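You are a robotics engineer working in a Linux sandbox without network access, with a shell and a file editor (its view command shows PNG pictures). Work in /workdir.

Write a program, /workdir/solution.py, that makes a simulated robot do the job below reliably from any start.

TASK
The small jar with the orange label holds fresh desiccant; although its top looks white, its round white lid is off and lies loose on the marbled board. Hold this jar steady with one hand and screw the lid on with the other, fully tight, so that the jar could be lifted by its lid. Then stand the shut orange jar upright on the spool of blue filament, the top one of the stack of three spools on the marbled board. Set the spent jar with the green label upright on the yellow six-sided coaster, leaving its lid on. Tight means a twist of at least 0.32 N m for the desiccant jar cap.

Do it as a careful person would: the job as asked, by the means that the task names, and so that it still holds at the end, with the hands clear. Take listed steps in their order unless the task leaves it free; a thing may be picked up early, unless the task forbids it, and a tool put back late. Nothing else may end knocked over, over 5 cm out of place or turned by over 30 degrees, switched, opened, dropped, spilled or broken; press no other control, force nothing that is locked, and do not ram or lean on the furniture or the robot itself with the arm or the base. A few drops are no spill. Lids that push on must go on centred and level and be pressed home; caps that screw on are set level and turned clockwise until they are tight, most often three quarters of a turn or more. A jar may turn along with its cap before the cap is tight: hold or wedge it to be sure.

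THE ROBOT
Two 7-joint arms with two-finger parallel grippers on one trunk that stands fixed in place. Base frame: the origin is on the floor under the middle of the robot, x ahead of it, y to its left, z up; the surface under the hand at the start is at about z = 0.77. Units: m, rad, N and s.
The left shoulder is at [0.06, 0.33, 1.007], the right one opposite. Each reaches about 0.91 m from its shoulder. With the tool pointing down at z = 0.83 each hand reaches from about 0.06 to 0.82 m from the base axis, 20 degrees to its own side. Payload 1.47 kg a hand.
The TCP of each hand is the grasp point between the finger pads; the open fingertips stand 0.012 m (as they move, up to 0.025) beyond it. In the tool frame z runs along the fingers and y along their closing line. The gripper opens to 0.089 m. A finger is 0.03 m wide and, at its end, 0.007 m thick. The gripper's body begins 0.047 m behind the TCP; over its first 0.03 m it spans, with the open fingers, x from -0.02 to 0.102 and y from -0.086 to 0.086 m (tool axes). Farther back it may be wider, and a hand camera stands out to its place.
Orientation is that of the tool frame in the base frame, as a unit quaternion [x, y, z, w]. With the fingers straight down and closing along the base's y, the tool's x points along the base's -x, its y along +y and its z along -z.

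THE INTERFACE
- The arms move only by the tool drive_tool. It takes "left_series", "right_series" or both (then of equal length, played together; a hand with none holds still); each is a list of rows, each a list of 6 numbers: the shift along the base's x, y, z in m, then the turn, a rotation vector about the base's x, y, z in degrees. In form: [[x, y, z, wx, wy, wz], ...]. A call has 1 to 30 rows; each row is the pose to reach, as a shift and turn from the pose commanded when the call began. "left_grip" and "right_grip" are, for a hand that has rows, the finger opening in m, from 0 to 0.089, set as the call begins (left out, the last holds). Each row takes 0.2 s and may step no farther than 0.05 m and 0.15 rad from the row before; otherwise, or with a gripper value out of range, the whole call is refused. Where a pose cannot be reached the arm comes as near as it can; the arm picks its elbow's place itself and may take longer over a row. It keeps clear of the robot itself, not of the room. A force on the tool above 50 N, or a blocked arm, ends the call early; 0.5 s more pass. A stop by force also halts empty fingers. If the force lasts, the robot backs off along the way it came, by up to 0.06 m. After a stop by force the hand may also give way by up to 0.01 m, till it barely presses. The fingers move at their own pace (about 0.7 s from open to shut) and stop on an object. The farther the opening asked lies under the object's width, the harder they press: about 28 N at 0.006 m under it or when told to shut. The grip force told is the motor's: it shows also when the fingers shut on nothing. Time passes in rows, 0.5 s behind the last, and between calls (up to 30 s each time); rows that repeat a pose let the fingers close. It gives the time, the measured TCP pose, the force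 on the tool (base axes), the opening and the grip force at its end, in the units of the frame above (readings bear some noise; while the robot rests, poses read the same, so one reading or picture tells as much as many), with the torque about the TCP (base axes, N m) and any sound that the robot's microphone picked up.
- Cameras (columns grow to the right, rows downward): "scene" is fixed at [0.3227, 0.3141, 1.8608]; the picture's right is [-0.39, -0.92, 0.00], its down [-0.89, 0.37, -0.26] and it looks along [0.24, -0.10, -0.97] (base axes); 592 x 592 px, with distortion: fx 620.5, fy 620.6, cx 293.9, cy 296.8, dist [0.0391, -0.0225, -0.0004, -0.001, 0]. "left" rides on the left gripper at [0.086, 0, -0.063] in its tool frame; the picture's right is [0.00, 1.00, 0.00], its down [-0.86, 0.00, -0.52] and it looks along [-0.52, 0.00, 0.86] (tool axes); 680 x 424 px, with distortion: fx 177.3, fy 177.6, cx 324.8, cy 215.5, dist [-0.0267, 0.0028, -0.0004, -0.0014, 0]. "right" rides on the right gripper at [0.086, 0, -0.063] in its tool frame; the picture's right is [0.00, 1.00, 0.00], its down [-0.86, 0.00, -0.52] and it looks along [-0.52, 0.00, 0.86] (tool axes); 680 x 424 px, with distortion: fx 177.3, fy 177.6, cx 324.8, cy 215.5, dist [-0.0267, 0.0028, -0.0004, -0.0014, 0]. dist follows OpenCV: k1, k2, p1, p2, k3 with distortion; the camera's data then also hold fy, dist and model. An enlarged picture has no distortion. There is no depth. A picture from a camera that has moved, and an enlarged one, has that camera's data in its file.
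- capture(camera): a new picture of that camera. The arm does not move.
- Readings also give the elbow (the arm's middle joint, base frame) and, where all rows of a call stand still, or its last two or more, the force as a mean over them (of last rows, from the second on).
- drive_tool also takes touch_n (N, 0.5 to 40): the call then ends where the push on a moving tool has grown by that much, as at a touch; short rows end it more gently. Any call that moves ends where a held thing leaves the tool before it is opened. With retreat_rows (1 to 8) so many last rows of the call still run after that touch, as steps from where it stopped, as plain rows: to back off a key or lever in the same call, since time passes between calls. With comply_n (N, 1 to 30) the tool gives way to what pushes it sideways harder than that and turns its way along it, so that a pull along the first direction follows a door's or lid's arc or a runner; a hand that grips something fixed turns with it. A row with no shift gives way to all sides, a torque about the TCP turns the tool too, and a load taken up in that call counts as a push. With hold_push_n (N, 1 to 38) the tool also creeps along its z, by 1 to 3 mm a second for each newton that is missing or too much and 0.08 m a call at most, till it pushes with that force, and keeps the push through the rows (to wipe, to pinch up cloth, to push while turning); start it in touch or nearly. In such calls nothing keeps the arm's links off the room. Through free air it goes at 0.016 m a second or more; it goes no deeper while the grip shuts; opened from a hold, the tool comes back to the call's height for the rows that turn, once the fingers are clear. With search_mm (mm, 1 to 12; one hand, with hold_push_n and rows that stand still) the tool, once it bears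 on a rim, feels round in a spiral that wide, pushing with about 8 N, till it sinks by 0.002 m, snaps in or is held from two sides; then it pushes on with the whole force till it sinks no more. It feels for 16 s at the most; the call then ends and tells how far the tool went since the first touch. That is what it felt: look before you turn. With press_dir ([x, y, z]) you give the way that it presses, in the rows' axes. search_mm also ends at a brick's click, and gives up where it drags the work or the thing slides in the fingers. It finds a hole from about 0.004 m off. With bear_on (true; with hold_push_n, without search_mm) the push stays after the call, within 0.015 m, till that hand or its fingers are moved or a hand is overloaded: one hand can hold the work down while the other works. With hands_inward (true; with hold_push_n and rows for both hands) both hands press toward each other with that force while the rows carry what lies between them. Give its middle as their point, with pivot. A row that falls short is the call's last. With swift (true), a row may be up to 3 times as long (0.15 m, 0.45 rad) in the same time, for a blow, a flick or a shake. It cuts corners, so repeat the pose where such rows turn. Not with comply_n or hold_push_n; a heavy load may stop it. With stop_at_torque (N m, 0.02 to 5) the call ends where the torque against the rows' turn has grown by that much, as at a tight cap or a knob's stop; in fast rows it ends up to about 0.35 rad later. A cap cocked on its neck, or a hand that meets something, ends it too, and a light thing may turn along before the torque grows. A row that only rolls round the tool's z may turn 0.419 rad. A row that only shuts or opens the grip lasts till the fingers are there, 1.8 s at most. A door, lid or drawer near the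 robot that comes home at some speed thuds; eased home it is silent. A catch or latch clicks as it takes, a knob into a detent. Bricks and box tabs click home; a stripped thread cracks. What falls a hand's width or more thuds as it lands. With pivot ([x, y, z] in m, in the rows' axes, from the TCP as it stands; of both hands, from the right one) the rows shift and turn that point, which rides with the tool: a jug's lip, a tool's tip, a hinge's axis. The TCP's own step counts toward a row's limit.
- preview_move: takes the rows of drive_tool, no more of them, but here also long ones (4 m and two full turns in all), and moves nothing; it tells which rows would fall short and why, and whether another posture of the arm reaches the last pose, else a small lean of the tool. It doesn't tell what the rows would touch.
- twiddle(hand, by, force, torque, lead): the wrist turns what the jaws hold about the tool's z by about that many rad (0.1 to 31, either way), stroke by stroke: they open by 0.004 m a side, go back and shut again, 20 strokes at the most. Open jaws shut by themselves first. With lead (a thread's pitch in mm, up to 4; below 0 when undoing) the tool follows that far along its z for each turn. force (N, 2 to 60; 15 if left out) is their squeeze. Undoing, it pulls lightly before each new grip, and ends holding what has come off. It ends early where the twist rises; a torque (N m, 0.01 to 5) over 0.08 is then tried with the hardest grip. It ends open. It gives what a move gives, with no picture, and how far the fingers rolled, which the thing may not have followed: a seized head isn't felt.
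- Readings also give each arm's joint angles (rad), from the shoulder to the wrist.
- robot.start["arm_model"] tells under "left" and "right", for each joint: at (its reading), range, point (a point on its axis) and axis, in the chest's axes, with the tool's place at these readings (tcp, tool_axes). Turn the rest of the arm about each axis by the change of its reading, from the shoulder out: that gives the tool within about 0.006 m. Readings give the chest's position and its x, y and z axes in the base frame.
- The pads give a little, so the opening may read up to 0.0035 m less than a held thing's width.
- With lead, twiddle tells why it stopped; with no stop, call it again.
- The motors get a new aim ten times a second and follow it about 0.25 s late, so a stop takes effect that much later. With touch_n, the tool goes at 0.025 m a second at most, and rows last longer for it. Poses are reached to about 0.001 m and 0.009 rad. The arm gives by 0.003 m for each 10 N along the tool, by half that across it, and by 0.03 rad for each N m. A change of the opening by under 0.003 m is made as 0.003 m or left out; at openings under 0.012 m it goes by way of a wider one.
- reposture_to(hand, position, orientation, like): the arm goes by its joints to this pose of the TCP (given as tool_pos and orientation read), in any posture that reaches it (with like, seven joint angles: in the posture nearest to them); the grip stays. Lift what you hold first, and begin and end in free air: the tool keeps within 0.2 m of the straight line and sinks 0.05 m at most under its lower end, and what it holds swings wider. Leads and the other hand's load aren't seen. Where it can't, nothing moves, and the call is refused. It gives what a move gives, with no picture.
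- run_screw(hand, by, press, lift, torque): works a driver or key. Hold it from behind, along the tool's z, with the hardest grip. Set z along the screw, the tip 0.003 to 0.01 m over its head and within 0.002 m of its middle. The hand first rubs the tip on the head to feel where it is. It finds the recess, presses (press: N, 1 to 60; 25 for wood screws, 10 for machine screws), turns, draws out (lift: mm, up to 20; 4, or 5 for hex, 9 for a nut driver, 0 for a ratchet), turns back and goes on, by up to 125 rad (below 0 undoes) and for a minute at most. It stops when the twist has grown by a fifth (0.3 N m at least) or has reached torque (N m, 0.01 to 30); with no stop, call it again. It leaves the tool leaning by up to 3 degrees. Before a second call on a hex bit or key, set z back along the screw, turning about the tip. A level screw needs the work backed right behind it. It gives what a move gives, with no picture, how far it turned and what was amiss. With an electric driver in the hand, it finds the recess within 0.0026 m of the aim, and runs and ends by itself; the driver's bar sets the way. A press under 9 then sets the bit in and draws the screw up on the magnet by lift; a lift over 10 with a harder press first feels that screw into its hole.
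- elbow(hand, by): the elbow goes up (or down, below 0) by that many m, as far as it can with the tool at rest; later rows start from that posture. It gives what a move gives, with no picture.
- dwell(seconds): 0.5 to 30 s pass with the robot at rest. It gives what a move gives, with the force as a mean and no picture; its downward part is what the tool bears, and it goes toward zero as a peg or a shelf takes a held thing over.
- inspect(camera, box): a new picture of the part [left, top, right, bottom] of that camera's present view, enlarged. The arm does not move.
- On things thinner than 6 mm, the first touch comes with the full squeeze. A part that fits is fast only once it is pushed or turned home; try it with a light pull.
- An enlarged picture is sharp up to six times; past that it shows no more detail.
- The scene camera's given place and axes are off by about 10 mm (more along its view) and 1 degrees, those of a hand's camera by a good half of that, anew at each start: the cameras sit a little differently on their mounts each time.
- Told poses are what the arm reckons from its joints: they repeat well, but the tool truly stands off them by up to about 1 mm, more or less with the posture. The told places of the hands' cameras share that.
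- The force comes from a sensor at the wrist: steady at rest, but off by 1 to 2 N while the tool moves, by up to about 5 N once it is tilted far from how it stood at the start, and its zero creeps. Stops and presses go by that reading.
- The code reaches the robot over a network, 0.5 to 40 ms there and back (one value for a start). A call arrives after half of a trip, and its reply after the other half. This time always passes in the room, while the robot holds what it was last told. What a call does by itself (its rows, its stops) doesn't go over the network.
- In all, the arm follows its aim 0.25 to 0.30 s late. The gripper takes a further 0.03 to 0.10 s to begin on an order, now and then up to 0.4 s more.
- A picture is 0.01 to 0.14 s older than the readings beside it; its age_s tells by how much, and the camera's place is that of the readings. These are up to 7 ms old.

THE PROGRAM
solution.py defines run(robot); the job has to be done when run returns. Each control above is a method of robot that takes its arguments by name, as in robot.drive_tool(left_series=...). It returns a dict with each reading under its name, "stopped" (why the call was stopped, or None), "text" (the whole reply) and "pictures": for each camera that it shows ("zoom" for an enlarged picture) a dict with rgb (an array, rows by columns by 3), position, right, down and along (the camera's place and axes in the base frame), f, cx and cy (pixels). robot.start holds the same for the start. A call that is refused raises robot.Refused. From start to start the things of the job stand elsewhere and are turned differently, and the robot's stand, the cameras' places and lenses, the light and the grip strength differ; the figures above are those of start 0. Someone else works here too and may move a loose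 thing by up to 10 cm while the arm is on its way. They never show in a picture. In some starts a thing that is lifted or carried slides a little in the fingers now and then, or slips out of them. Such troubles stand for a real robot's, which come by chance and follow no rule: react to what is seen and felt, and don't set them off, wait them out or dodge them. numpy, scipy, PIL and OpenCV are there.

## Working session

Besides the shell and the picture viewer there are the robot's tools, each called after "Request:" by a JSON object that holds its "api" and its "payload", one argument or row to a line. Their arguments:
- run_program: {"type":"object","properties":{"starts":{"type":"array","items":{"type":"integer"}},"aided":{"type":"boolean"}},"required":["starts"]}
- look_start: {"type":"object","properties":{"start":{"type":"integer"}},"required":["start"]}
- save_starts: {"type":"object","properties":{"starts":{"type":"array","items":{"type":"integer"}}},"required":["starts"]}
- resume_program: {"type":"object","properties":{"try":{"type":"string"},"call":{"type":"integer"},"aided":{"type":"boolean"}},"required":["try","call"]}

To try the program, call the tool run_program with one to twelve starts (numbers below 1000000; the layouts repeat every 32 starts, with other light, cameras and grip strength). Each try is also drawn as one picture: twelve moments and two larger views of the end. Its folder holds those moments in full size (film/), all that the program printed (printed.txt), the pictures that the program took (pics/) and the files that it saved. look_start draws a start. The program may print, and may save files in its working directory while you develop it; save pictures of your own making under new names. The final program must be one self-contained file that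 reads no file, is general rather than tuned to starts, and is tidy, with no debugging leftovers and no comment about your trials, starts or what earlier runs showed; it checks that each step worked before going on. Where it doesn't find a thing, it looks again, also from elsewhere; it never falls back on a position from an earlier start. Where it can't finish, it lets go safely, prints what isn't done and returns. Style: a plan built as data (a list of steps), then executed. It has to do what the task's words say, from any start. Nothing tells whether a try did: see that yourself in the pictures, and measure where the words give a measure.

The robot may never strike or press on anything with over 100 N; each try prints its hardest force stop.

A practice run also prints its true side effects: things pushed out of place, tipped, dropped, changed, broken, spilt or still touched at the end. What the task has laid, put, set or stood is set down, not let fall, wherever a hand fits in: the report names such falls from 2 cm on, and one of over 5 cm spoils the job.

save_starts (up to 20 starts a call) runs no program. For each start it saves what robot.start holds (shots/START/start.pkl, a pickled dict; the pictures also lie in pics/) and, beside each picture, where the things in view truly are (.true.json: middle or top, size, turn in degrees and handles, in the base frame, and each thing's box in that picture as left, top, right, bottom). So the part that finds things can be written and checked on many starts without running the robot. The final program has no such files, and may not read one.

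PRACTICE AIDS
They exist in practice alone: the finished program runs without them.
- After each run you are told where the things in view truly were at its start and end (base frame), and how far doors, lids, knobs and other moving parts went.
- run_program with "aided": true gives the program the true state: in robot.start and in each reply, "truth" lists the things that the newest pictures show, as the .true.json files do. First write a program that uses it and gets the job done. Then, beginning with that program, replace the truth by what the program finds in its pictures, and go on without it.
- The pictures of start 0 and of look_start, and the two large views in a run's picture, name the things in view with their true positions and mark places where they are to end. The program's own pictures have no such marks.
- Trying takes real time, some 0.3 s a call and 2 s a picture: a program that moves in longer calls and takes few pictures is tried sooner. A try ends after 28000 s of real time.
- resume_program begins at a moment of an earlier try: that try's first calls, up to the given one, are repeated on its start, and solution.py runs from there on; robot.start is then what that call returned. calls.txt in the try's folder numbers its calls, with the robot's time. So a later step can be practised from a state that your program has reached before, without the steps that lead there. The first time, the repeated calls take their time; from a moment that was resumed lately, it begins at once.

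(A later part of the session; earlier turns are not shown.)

```bash
cd /workdir; ls; wc -l src/*.py; cat mk.sh; cat dev/dbg.py
```

```text
dev
m0.png
m1.png
mk.sh
mm.py
mont.py
pics
runs
shots
show_truth.py
solution.py
src
start0
  232 src/a_vision.py
  111 src/b_scene.py
  150 src/c_arm.py
  540 src/d_job.py
 1033 total
#!/bin/sh
cd /workdir
cat src/a_vision.py src/b_scene.py src/c_arm.py src/d_job.py > solution.py
[ "$1" = final ] || cat dev/dbg.py $1 >> solution.py
python3 -c "import ast;ast.parse(open('solution.py').read())" && wc -l solution.py


# ---- development logging (not part of the final program)
import time as _time, pickle as _pk
_LOG=open('log.txt','w'); _TR={}; _SURV=[]
np.set_printoptions(precision=4,suppress=True,linewidth=220)
def _log(*a): print(*a,file=_LOG,flush=True)
def _truth(r):
    t=r.get('truth')
    if t is None: return
    if isinstance(t,dict): t=t.get('things',[])
    _TR['now']=[(x['name'][-3:],[round(1000*c) for c in x['centre']],x.get('yaw'),x.get('tilt')) for x in t if 'desicc' in x['name'] or 'coaster' in x['name']]
class _Spy:
    def __init__(s,r): s._r=r; s.n=0
    def __getattr__(s,k):
        f=getattr(s._r,k)
        if k in('start','Refused') or not callable(f): return f
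        def g(**a):
            s.n+=1
            try: r=f(**a)
            except s._r.Refused as e:
                _log('  #%d'%s.n,k,'REFUSED',e); raise
            _truth(r)
            if k=='preview_move':
                if 'every row' not in r['text']: _log('  #%d'%s.n,'preview',r['text'][:200].replace('\n',' '))
            elif 't' in r:
                h=a.get('hand') or ('left' if 'left_series' in a else 'right')
                o={x:y for x,y in a.items() if 'series' not in x and x not in('pivot','position','orientation','like')}
                known=('t:','left_','right_','chest','left joints','right joints','stopped')
                extra=[x[:150] for x in r['text'].split('\n') if x and not x.startswith(known)]
                _log('  #%d t%.1f'%(s.n,r['t']),h[0],r[h+'_tool_pos'],'w',r[h+'_gripper_width'],'F',r[h+'_wrist_force'],'Tz',r['left_ft_torque'][2],r['right_ft_torque'][2],o,(r['stopped'] or '')[:110],extra or '', 'q',np.round(r[h+'_joint angles'],1).tolist())
            elif k=='capture': _log('  #%d'%s.n,'cap',_TR.get('now',''))
            return r
        return g
def _wrap(cls,name,show=True):
    f=getattr(cls,name)
    def g(self,*a,**k):
        _log('>',name,*[x for x in a if isinstance(x,(str,float,int,np.ndarray))])
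        try: r=f(self,*a,**k)
        except Trouble as e:
            _log('!',name,e); raise
        if r is not None: _log('<',name,r)
        if name=='survey' and cls is Job: _log('things',{n:(t.place.round(4).tolist(),t.face.height) for n,t in self.scene.things.items()},'mount',self.rig.mount,'board',self.scene.board)
        if name in('measure','sight'): _log('  place',self.scene.things[a[0]].place)
        return r
    setattr(cls,name,g)
for _n in 'survey sight measure best_heading take let_go recover move_jar_to_work_place set_lid screw_lid stand_on_spool set_on_coaster check_result hold_jar check_lid_holds'.split(): _wrap(Job,_n)
PLAN=[s._replace(act=getattr(Job,s.act.__name__)) for s in PLAN]
_search=Scene.search
def _s(self,views,face,guesses,foot=0.0,number=1):
    r=_search(self,views,face,guesses,foot,number); _log('  search h%.3f'%face.height,[(round(float(sc),2),t.place.round(3).tolist()) for sc,t in r]); return r
Scene.search=_s
_ssurvey=Scene.survey
def _ss(self,far,views):
    _SURV.append(dict(board=self.board,views=[(v.picture,v.origin,v.axes,v.hidden.copy()) for v in far+views],truth=_TR.get('now')))
    _pk.dump(_SURV,open('surveys.pkl','wb')); return _ssurvey(self,far,views)
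Scene.survey=_ss
_md=measure_disc
def measure_disc(view,face,top):
    r=_md(view,face,top); _log('  disc',r[0],round(r[1],2)); return r
_run=run
def run(robot):
    t=_time.time(); spy=_Spy(robot); _truth(robot.start)
    try: _run(spy)
    finally: print('calls',spy.n,'real',round(_time.time()-t))
```

```bash
cd /workdir; cat src/a_vision.py
```

```text
"""Shut the fresh desiccant jar, stand it on the blue spool and put the spent jar on its coaster.

The left hand looks, carries and turns; the right hand holds the jar.  All places come from the
left hand's camera, which is first calibrated on the pattern of the board.  PLAN, at the end of
this file, lists the steps, each with the check that tells whether it is done.
"""
import itertools
from collections import namedtuple

import cv2
import numpy as np
from scipy.optimize import least_squares
from scipy.spatial.transform import Rotation

UP = np.array([0.0, 0.0, 1.0])


class Trouble(Exception):
    """Something did not go as it should have."""


def horizontal(degrees):
    """The level unit vector(s) with this heading."""
    angle = np.radians(degrees)
    return np.stack([np.cos(angle), np.sin(angle), np.zeros_like(angle)], axis=-1)


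def grid(low, high, z, spacing):
    """Points of a level rectangle, as an array of x by y by 3."""
    x, y = np.meshgrid(np.arange(low[0], high[0] + 1e-9, spacing),
                       np.arange(low[1], high[1] + 1e-9, spacing), indexing="ij")
    return np.dstack([x, y, np.full(x.shape, z)])


def square(middle, half, spacing):
    """A list of points that fill a level square."""
    return grid(middle - half, middle + half, middle[2], spacing).reshape(-1, 3)


def apart(a, b):
    """The distance between two points as seen from above."""
    return float(np.hypot(a[0] - b[0], a[1] - b[1]))


# ---------------------------------------------------------------------------------------------
# What the things look like.  Colours are logarithms of red, green and blue.

def whiteness(colour):
    return 6 * colour.min(-1) - 2 * colour.max(-1)


def warmth(colour):
    return 10 * (colour[..., 0] - colour[..., 1])


# A top face: the tone that marks it, its least and greatest radius, its height over the foot of
# the thing, how far its side wall goes on downward in that tone, and where it is of one hue.
Face = namedtuple("Face", "tone inner outer height wall plain")
LID = Face(whiteness, 0.029, 0.029, 0.012, 0.012, (0.35, 0.72))
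OPEN_JAR = Face(whiteness, 0.026, 0.026, 0.059, 0.010, (0.35, 0.72))
SHUT_JAR = LID._replace(height=0.062)
SEATED_JAR = LID._replace(height=0.065)
PERCHED_JAR = LID._replace(height=0.071)
COASTER = Face(warmth, 0.039, 0.045, 0.007, 0.007, (0.88,))
SPOOLS = Face(warmth, 0.099, 0.101, 0.198, 0.003, (0.9,))

RING = horizontal(np.arange(0, 360, 15.0))


class View:
    """A picture with its camera's place, corrected by the mount's error (shift, turn)."""

    def __init__(self, picture, mount):
        self.picture = picture
        self.colour = np.log(cv2.GaussianBlur(picture["rgb"].astype(np.float32), (0, 0), 0.7) + 10)
        self.hidden = np.zeros(self.colour.shape[:2], np.uint8)
        told = Rotation.from_matrix(np.column_stack([picture[k] for k in ("right", "down", "along")]))
        self.origin = picture["position"] + told.apply(mount[:3])
        self.axes = (told * Rotation.from_rotvec(mount[3:])).as_matrix()

    def pixels(self, points):
        """Columns and rows of points, and their depth."""
        local = (points - self.origin) @ self.axes
        depth = local[..., 2]
        x, y = (np.clip(local[..., i] / np.maximum(depth, 1e-6), -3, 3) for i in (0, 1))
        lens = self.picture
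        k1, k2, p1, p2, k3 = lens.get("dist", np.zeros(5))
        r2 = x * x + y * y
        scale = 1 + r2 * (k1 + r2 * (k2 + r2 * k3))
        u = lens["cx"] + lens["f"] * (x * scale + 2 * p1 * x * y + p2 * (r2 + 2 * x * x))
        v = lens["cy"] + lens.get("fy", lens["f"]) * (y * scale + 2 * p2 * x * y + p1 * (r2 + 2 * y * y))
        return u.astype(np.float32), v.astype(np.float32), depth

    def sample(self, points):
        """The colours at a two-dimensional array of points, and which of them can be seen."""
        u, v, depth = self.pixels(points)
        hidden = cv2.remap(self.hidden, u, v, cv2.INTER_NEAREST, borderValue=1)
        colours = cv2.remap(self.colour, u, v, cv2.INTER_LINEAR, borderMode=cv2.BORDER_REPLICATE)
        return colours, (depth > 0.01) & (hidden == 0)

    def hide(self, points):
        """Mark what lies behind the body with these corners as not to be seen."""
        u, v, _ = self.pixels(points.reshape(-1, 3))
        cv2.fillConvexPoly(self.hidden, cv2.convexHull(np.column_stack([u, v]).astype(np.int32)), 1)

    def steepness(self, points):
        """The sine of the angle by which the camera looks down on the points."""
        rays = self.origin - points
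        return rays[..., 2] / np.linalg.norm(rays, axis=-1)


def match_patches(views, area, reach):
    """Rays (view, view, ray, ray) to the same bits of the board's pattern, from pairs of views."""
    spacing, half = area[1, 0, 0] - area[0, 0, 0], 22
    reach = int(reach / spacing)
    maps = []
    for view in views:
        colours, seen = view.sample(area)
        usable = seen & (view.steepness(area) > 0.6) & (colours.max(-1) > 4.0)
        maps.append((colours[..., 0] - colours[..., 2], usable))
    wide = half + reach
    spots = list(itertools.product(*(range(wide, n - wide, 28) for n in area.shape[:2])))
    matches = []
    for (a, b), (i, j) in itertools.product(itertools.combinations(range(len(views)), 2), spots):
        box = np.s_[i - half:i + half + 1, j - half:j + half + 1]
        if not (maps[a][1][box].all() and maps[b][1][box].all()) or maps[a][0][box].std() < 0.12:
            continue
        around = maps[b][0][i - wide:i + wide + 1, j - wide:j + wide + 1]
        fit = cv2.matchTemplate(around, maps[a][0][box], cv2.TM_CCOEFF_NORMED)
        p, q = np.unravel_index(fit.argmax(), fit.shape)
        if fit[p, q] < 0.9 or min(p, q) < 1 or max(p, q) >= 2 * reach:
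            continue
        top = fit[p - 1:p + 2, q - 1:q + 2]
        slope = np.array([top[2, 1] - top[0, 1], top[1, 2] - top[1, 0]]) / 2
        cross = (top[2, 2] + top[0, 0] - top[0, 2] - top[2, 0]) / 4
        bend = np.array([[top[:, 1] @ [1, -2, 1], cross], [cross, top[1] @ [1, -2, 1]]])
        if np.linalg.eigvalsh(bend).max() < -0.002:
            shift = (np.array([p, q]) - reach - np.linalg.solve(bend, slope)) * spacing
            matches.append((a, b, (area[i, j] - views[a].origin) @ views[a].axes,
                            (area[i, j] + [*shift, 0] - views[b].origin) @ views[b].axes))
    return matches


def calibrate(views_with, zone, height):
    """The mount's error and the board's height with which all views agree on the board's pattern."""
    guess = np.r_[np.zeros(6), height]
    for reach in (0.03, 0.006):
        matches = match_patches(views_with(guess[:6]), grid(*zone, guess[6], 0.001), reach)
        if len(matches) < 30:
            raise Trouble("too little of the board shows")
        first, second, first_rays, second_rays = (np.array(part) for part in zip(*matches))

        def misfit(x):
            views = views_with(x[:6])
            origins, axes = np.array([v.origin for v in views]), np.array([v.axes for v in views])
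            hits = []
            for index, rays in ((first, first_rays), (second, second_rays)):
                rays = np.einsum("nij,nj->ni", axes[index], rays)
                hits.append(origins[index, :2] + rays[:, :2] * (x[6] - origins[index, 2:]) / rays[:, 2:])
            return np.r_[1000 * (hits[0] - hits[1]).ravel(), 50 * x[:6]]

        guess = least_squares(misfit, guess, loss="cauchy", f_scale=0.5, x_scale=0.001).x
    return guess[:6], guess[6]


def face_scores(views, face, tops, gap):
    """For each guess of a face's middle: 1 where it is of one hue and its tone drops all round."""
    total, count = np.zeros(len(tops)), np.zeros(len(tops))
    for view in views:
        wall = face.wall * ((view.origin - tops) @ RING.T > face.outer)
        rings = [part * face.inner * RING for part in face.plain]
        rings += [(face.inner - gap) * RING, (face.outer + gap) * RING - wall[..., None] * UP]
        (*plain, inside, outside), seen = zip(*(view.sample(tops[:, None] + ring) for ring in rings))
        seen = np.all(seen, axis=0) & (view.steepness(tops) > 0.35)[:, None]
        share = seen / np.maximum(seen.sum(1, keepdims=True), 1)
        hues = np.diff(plain, axis=-1)
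        usual = (hues[0] * share[..., None]).sum(1, keepdims=True)
        even = (np.exp(-((hues - usual) ** 2).sum(-1).max(0) / 0.15 ** 2) * share).sum(1)
        total += even ** 2 * (np.tanh(face.tone(inside) - face.tone(outside)) * seen).sum(1)
        count += seen.sum(1)
    return total / np.maximum(count, len(RING) * min(1.5, 0.4 * len(views)))


def find_faces(views, face, guesses, number=1):
    """The best fits of a face among guesses of its middle, as (score, middle)."""
    scores = face_scores(views, face, guesses, 0.004)
    found = []
    for _ in range(number):
        best = guesses[scores.argmax()]
        scores[np.linalg.norm(guesses - best, axis=1) < face.outer] = -np.inf
        near = square(best, 0.005, 0.001)
        fine = sum(face_scores(views, face, near, gap) for gap in (0.0015, 0.004)) / 2
        found.append((fine.max(), near[fine.argmax()]))
    return found


def label_shares(views, top):
    """How much of the wall under this top of a jar is orange, and how much is green."""
    walls = []
    for view in views:
        toward = (view.origin - top) * [1, 1, 0]
        facing = RING[RING @ toward > 0.045]
        white, seen = view.sample(top + 0.015 * RING[None])
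        if len(facing) and seen.all():
            drops = np.linspace(0.02, 0.05, 7)[:, None, None] * UP
            colours, seen = view.sample(top + 0.028 * facing - drops)
            walls.extend(colours[seen] - np.median(white[0], axis=0))
    red, green, blue = np.reshape(walls, (-1, 3)).T
    shares = {"orange": (red - green > 0.22) & (green > blue),
              "green": (green - red > 0.15) & (green > blue) & (green < -0.4)}
    return {name: share.sum() / max(len(share), 40) for name, share in shares.items()}


def measure_disc(view, face, top):
    """Fit the outline of a white face seen from straight above.

    Returns its middle, with the height that its apparent size gives, and the share of the outline
    that agrees.
    """
    ring = horizontal(np.arange(0, 360, 3.0))
    circle = np.array([top[0], top[1], face.outer])
    for band in (0.006, 0.003, 0.0015):
        radii = circle[2] + np.arange(-band, band, 0.0001)
        points = [circle[0], circle[1], top[2]] + radii[:, None] * ring[:, None]
        colours = cv2.GaussianBlur(view.sample(points)[0], (0, 1), 3)
        change = np.linalg.norm(np.gradient(colours, axis=1), axis=-1)
        edge = points[np.arange(len(ring)), change.argmax(1), :2]
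        fit = least_squares(lambda c: np.linalg.norm(edge - c[:2], axis=1) - c[2], circle,
                            loss="cauchy", f_scale=band / 8, x_scale=0.001, gtol=None)
        circle = fit.x
    middle = view.origin + ([circle[0], circle[1], top[2]] - view.origin) * face.outer / circle[2]
    return middle, np.mean(abs(fit.fun) < 0.0005)
```

```bash
cd /workdir; cat src/b_scene.py src/c_arm.py
```

```text
# ---------------------------------------------------------------------------------------------
# Where things are, and how much room there is between them.

TABLE_HEIGHT = 0.78                            # first guess of the board's height
ZONE = ((0.20, 0.00), (0.76, 0.74))            # what the left hand reaches from above
FAR_ZONE = ((0.50, 0.10), (1.00, 0.74))        # what it reaches leaning forward
WHOLE_ZONE = ((0.16, -0.30), (0.90, 0.80))
SURE = 0.4                                     # the least score of a face that counts as found


class Thing:
    """A thing that stands at a place: x, y and the height of its foot over the board."""

    def __init__(self, face, place):
        self.face, self.place = face, np.array(place, float)

    def top(self, board):
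        return self.place + (board + self.face.height) * UP

    def corners(self, board):
        rim = self.top(board) + (self.face.outer + 0.001) * RING
        return np.array([rim, rim - self.face.height * UP])


class Scene:
    """What the pictures have shown: the board, what is fixed on it, and the things of the job."""

    def __init__(self, views, board):
        self.board, self.things = board, {}
        area = grid(*WHOLE_ZONE, board, 0.004)
        votes = np.zeros((3, *area.shape[:2]))
        for view in views:
            colours, seen = view.sample(area)
            seen &= view.steepness(area) > 0.35
            red, green, blue = np.moveaxis(colours, -1, 0)
            marbled = (green - red > 0.2) | ((green - blue > 0.35) & (red - green < 0.13))
            dark = colours.max(-1) < np.median(colours.max(-1)[seen & marbled]) - 0.8
            votes += seen * np.array([seen, marbled & ~dark, dark])
        marbled, dark = (((vote >= 0.5 * votes[0]) & (votes[0] > 0)).astype(np.uint8) for vote in votes[1:])
        joined = cv2.morphologyEx(marbled, cv2.MORPH_CLOSE, np.ones((11, 11)))
        _, labels, stats, _ = cv2.connectedComponentsWithStats(joined)
        cells = np.argwhere(labels == 1 + stats[1:, cv2.CC_STAT_AREA].argmax())
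        inside = cv2.fillConvexPoly(np.zeros_like(dark), cv2.convexHull(cells[:, ::-1].astype(np.int32)), 1)
        self.area = area
        self.margins = 0.004 * cv2.distanceTransform(inside, cv2.DIST_L2, 5)
        fixed = area[::3, ::3][cv2.morphologyEx(dark & inside, cv2.MORPH_OPEN, np.ones((3, 3)))[::3, ::3] > 0]
        self.fixed = np.array([[x, y, 0.008, 0.15] for x, y, _ in fixed]).reshape(-1, 4)

    def margin(self, places):
        """How far places lie inside the board's edge."""
        cells = np.round((places[..., :2] - self.area[0, 0, :2]) / 0.004).astype(int)
        cells = np.clip(cells, 0, np.array(self.margins.shape) - 1)
        return self.margins[cells[..., 0], cells[..., 1]]

    def search(self, views, face, guesses, foot=0.0, number=1):
        """The things that fit a face best at these places, as (score, thing)."""
        lift = (self.board + face.height) * UP
        found = find_faces(views, face, guesses * [1, 1, 0] + lift + foot * UP, number)
        return [(score, Thing(face, top - lift)) for score, top in found]

    def survey(self, far_views, views):
        """Find all things anew: those on the board in the views, the spool's top in the far views."""
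        on_board = grid(*ZONE, 0, 0.004).reshape(-1, 3)
        on_board = on_board[self.margin(on_board) > 0.005]
        self.things = {}
        self.keep("spool", self.search(far_views, SPOOLS, grid(*FAR_ZONE, 0, 0.005).reshape(-1, 3)))
        jars = [found for face in (OPEN_JAR, SHUT_JAR, PERCHED_JAR)
                for found in self.search(views, face, on_board, number=2)]
        if "spool" in self.things:
            on_spool = square(self.things["spool"].place, SPOOLS.outer, 0.004)
            jars += self.search(far_views, SHUT_JAR, on_spool, SPOOLS.height)
        labels = [label_shares(far_views + views, jar.top(self.board)) for _, jar in jars]
        for name in ("orange", "green"):
            self.keep(name, [(score, jar) for (score, jar), shares in zip(jars, labels)
                             if shares[name] > max(0.03, sum(shares.values()) / 2)])
        free = on_board
        for jar in (self.things[name] for name in ("orange", "green") if name in self.things):
            free = free[np.linalg.norm(free - jar.place, axis=1) > 0.055]
            for view in views:
                view.hide(jar.corners(self.board))
        self.keep("coaster", self.search(views, COASTER, on_board))
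        self.keep("lid", self.search(views, LID, free))

    def keep(self, name, found):
        """Take the best of the finds as that thing, if it is good enough."""
        score, thing = max(found, key=lambda find: find[0], default=(0, None))
        if score >= SURE:
            self.things[name] = thing

    def __getitem__(self, name):
        if name not in self.things:
            raise Trouble(f"{NAMES[name]} is not to be seen")
        return self.things[name]

    def posts(self, without=()):
        """What stands in the way, as upright cylinders: x, y, radius, height."""
        loose = [[*thing.place[:2], thing.face.outer, thing.place[2] + thing.face.height]
                 for name, thing in self.things.items() if name not in without]
        return np.vstack([self.fixed, np.reshape(loose, (-1, 4))])


NAMES = {"orange": "the orange jar", "green": "the green jar", "lid": "the lid",
         "coaster": "the coaster", "spool": "the spool"}


def room(parts, posts):
    """The least gap between parts (x, y, height of the underside, radius) and posts."""
    beside = np.linalg.norm(parts[:, None, :2] - posts[:, :2], axis=-1) - parts[:, 3:] - posts[:, 2]
    return np.maximum(beside, parts[:, 2:3] - posts[:, 3]).min(initial=1.0)


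# ---------------------------------------------------------------------------------------------
# The hands.  A pose is a place (x, y, height over the board), a heading and a lean toward that
# heading, both in degrees; the fingers always close along a level line.

Pose = namedtuple("Pose", "place heading lean")


def blend(a, b, part):
    """The pose that lies this part of the way from a to b."""
    return Pose(*(x + part * (y - x) for x, y in zip(a, b)))


def shifted(pose, by):
    return pose._replace(place=pose.place + by)


class Hand:
    """One arm with its gripper; roll 0 keeps the camera behind the lean, roll 180 on top of it."""

    def __init__(self, rig, side, roll, least_heading):
        self.rig, self.side, self.roll, self.least_heading = rig, side, roll, least_heading

    def read(self, name):
        return np.array(self.rig.reading[f"{self.side}_{name}"])

    @property
    def width(self):
        return float(self.read("gripper_width"))

    @property
    def place(self):
        return self.read("tool_pos") - self.rig.floor * UP

    @property
    def rotation(self):
        return Rotation.from_quat(self.read("orientation"))

    @property
    def pose(self):
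        _, across, along = (self.rotation * Rotation.from_euler("z", -self.roll, degrees=True)).as_matrix().T
        heading = (np.degrees(np.arctan2(-across[0], across[1])) - self.least_heading) % 360 + self.least_heading
        return Pose(self.place, heading, np.degrees(np.arctan2(along @ horizontal(heading), -along[2])))

    def attitude(self, pose):
        return Rotation.from_euler("ZYZ", [pose.heading, 180 - pose.lean, self.roll], degrees=True)

    def parts(self, pose, opening):
        """The hand as short upright cylinders: x, y, height of the underside, radius."""
        balls = [(0, 0, -0.085, 0.04), (0.05, 0, -0.068, 0.02), (0.086, 0, -0.063, 0.016)]
        balls += [(0, 0, z, 0.055) for z in (-0.14, -0.2, -0.26)]
        for side in (-1, 1):
            balls += [(x, side * (opening / 2 + out), z, radius) for x, out, z, radius in (
                (-0.008, 0.003, 0.012, 0.008), (0.008, 0.003, 0.012, 0.008),
                (0, 0.01, -0.015, 0.016), (0, 0.022, -0.052, 0.02))]
        balls = np.array(balls)
        middles = pose.place + self.attitude(pose).apply(balls[:, :3])
        return np.column_stack([middles - balls[:, 3:] * UP, balls[:, 3]])

    def screens(self):
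        """The corners of the fingers and of the gripper's body, which block the camera's view."""
        half = self.width / 2
        bodies = [[(0, y, z) for y in (-0.09, 0.09) for z in (-0.04, -0.06)]]
        for side in (-1, 1):
            bodies.append([(x, side * (half + out), z) for x in (-0.016, 0.016)
                           for out, z in ((0, 0.022), (0.008, 0.022), (0, -0.047), (0.045, -0.047))])
        return [self.read("tool_pos") + self.rotation.apply(body) for body in bodies]

    def rows(self, poses):
        place, back = self.place, self.rotation.inv()
        return [[*(pose.place - place), *np.degrees((self.attitude(pose) * back).as_rotvec())] for pose in poses]

    def drive(self, rows, opening=None, **options):
        """Play rows; True if they ended at the touch or twist that the options wait for."""
        options[f"{self.side}_series"] = [[float(value) for value in row] for row in rows]
        if opening is not None:
            options[f"{self.side}_grip"] = float(opening)
        self.rig.reading = self.rig.robot.drive_tool(**options)
        stop = self.rig.reading["stopped"]
        if stop and "as much as was asked" not in stop:
            raise Trouble(stop)
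        return bool(stop)

    def go(self, pose, step=0.04, opening=None, **options):
        """Move straight to a pose; True if a touch that the options wait for ended the move."""
        start = self.pose
        turn = np.hypot(pose.heading - start.heading, pose.lean - start.lean)
        count = int(max(np.linalg.norm(pose.place - start.place) / step, turn / 7)) + 1
        if count > 28:
            return any(self.go(part, step, opening, **options) for part in (blend(start, pose, 0.5), pose))
        way = [blend(start, pose, (k + 1) / count) for k in range(count)]
        if self.drive(self.rows(way + [pose]), opening, **options):
            return True
        if np.linalg.norm(self.place - pose.place) > 0.006 or (self.rotation * self.attitude(pose).inv()).magnitude() > 0.05:
            raise Trouble(f"the {self.side} hand did not get where it was sent")
        return False

    def feel(self, pose):
        """Move gently toward a pose; True if something was touched on the way."""
        return self.go(pose, 0.004, touch_n=3)

    def creep(self, pose):
        """Move gently to a pose that is meant to be free."""
        if self.go(pose, 0.005, touch_n=5):
            raise Trouble(f"the {self.side} hand met something")

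    def grip(self, opening):
        self.drive([[0] * 6], opening)

    def reaches(self, *poses):
        """Whether the arm can go through these poses from where it is."""
        way = [blend(a, b, part) for a, b in zip((self.pose, *poses), poses) for part in (1 / 3, 2 / 3, 1)]
        rows = [[float(value) for value in row] for row in self.rows(way)]
        return "every row is in reach" in self.rig.robot.preview_move(**{f"{self.side}_series": rows})["text"]

    def reposture(self, pose, joints):
        self.rig.reading = self.rig.robot.reposture_to(
            hand=self.side, position=(pose.place + self.rig.floor * UP).tolist(),
            orientation=self.attitude(pose).as_quat().tolist(), like=joints)
        if self.rig.reading["stopped"]:
            raise Trouble(self.rig.reading["stopped"])


class Rig:
    """The robot: its latest readings, its hands and the left hand's camera."""

    def __init__(self, robot):
        self.robot, self.reading = robot, robot.start
        self.floor = TABLE_HEIGHT
        self.mount = np.zeros(6)
        self.left = Hand(self, "left", 0, -320)
        self.right = Hand(self, "right", 180, -180)

    def view(self, picture, screens):
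        view = View(picture, self.mount)
        for corners in screens:
            view.hide(corners)
        return view

    def snap(self, around=None):
        """A picture from the left hand, enlarged around some points if given, and what screens it."""
        picture = self.robot.capture(camera="left")["pictures"]["left"]
        if around is not None:
            u, v, _ = View(picture, self.mount).pixels(around.reshape(-1, 3))
            height, width = picture["rgb"].shape[:2]
            box = np.clip([u.min(), v.min(), u.max(), v.max()], 0, [width, height] * 2).astype(int)
            if min(box[2:] - box[:2]) > 20:
                picture = self.robot.inspect(camera="left", box=box.tolist())["pictures"]["zoom"]
        return picture, self.left.screens()
```

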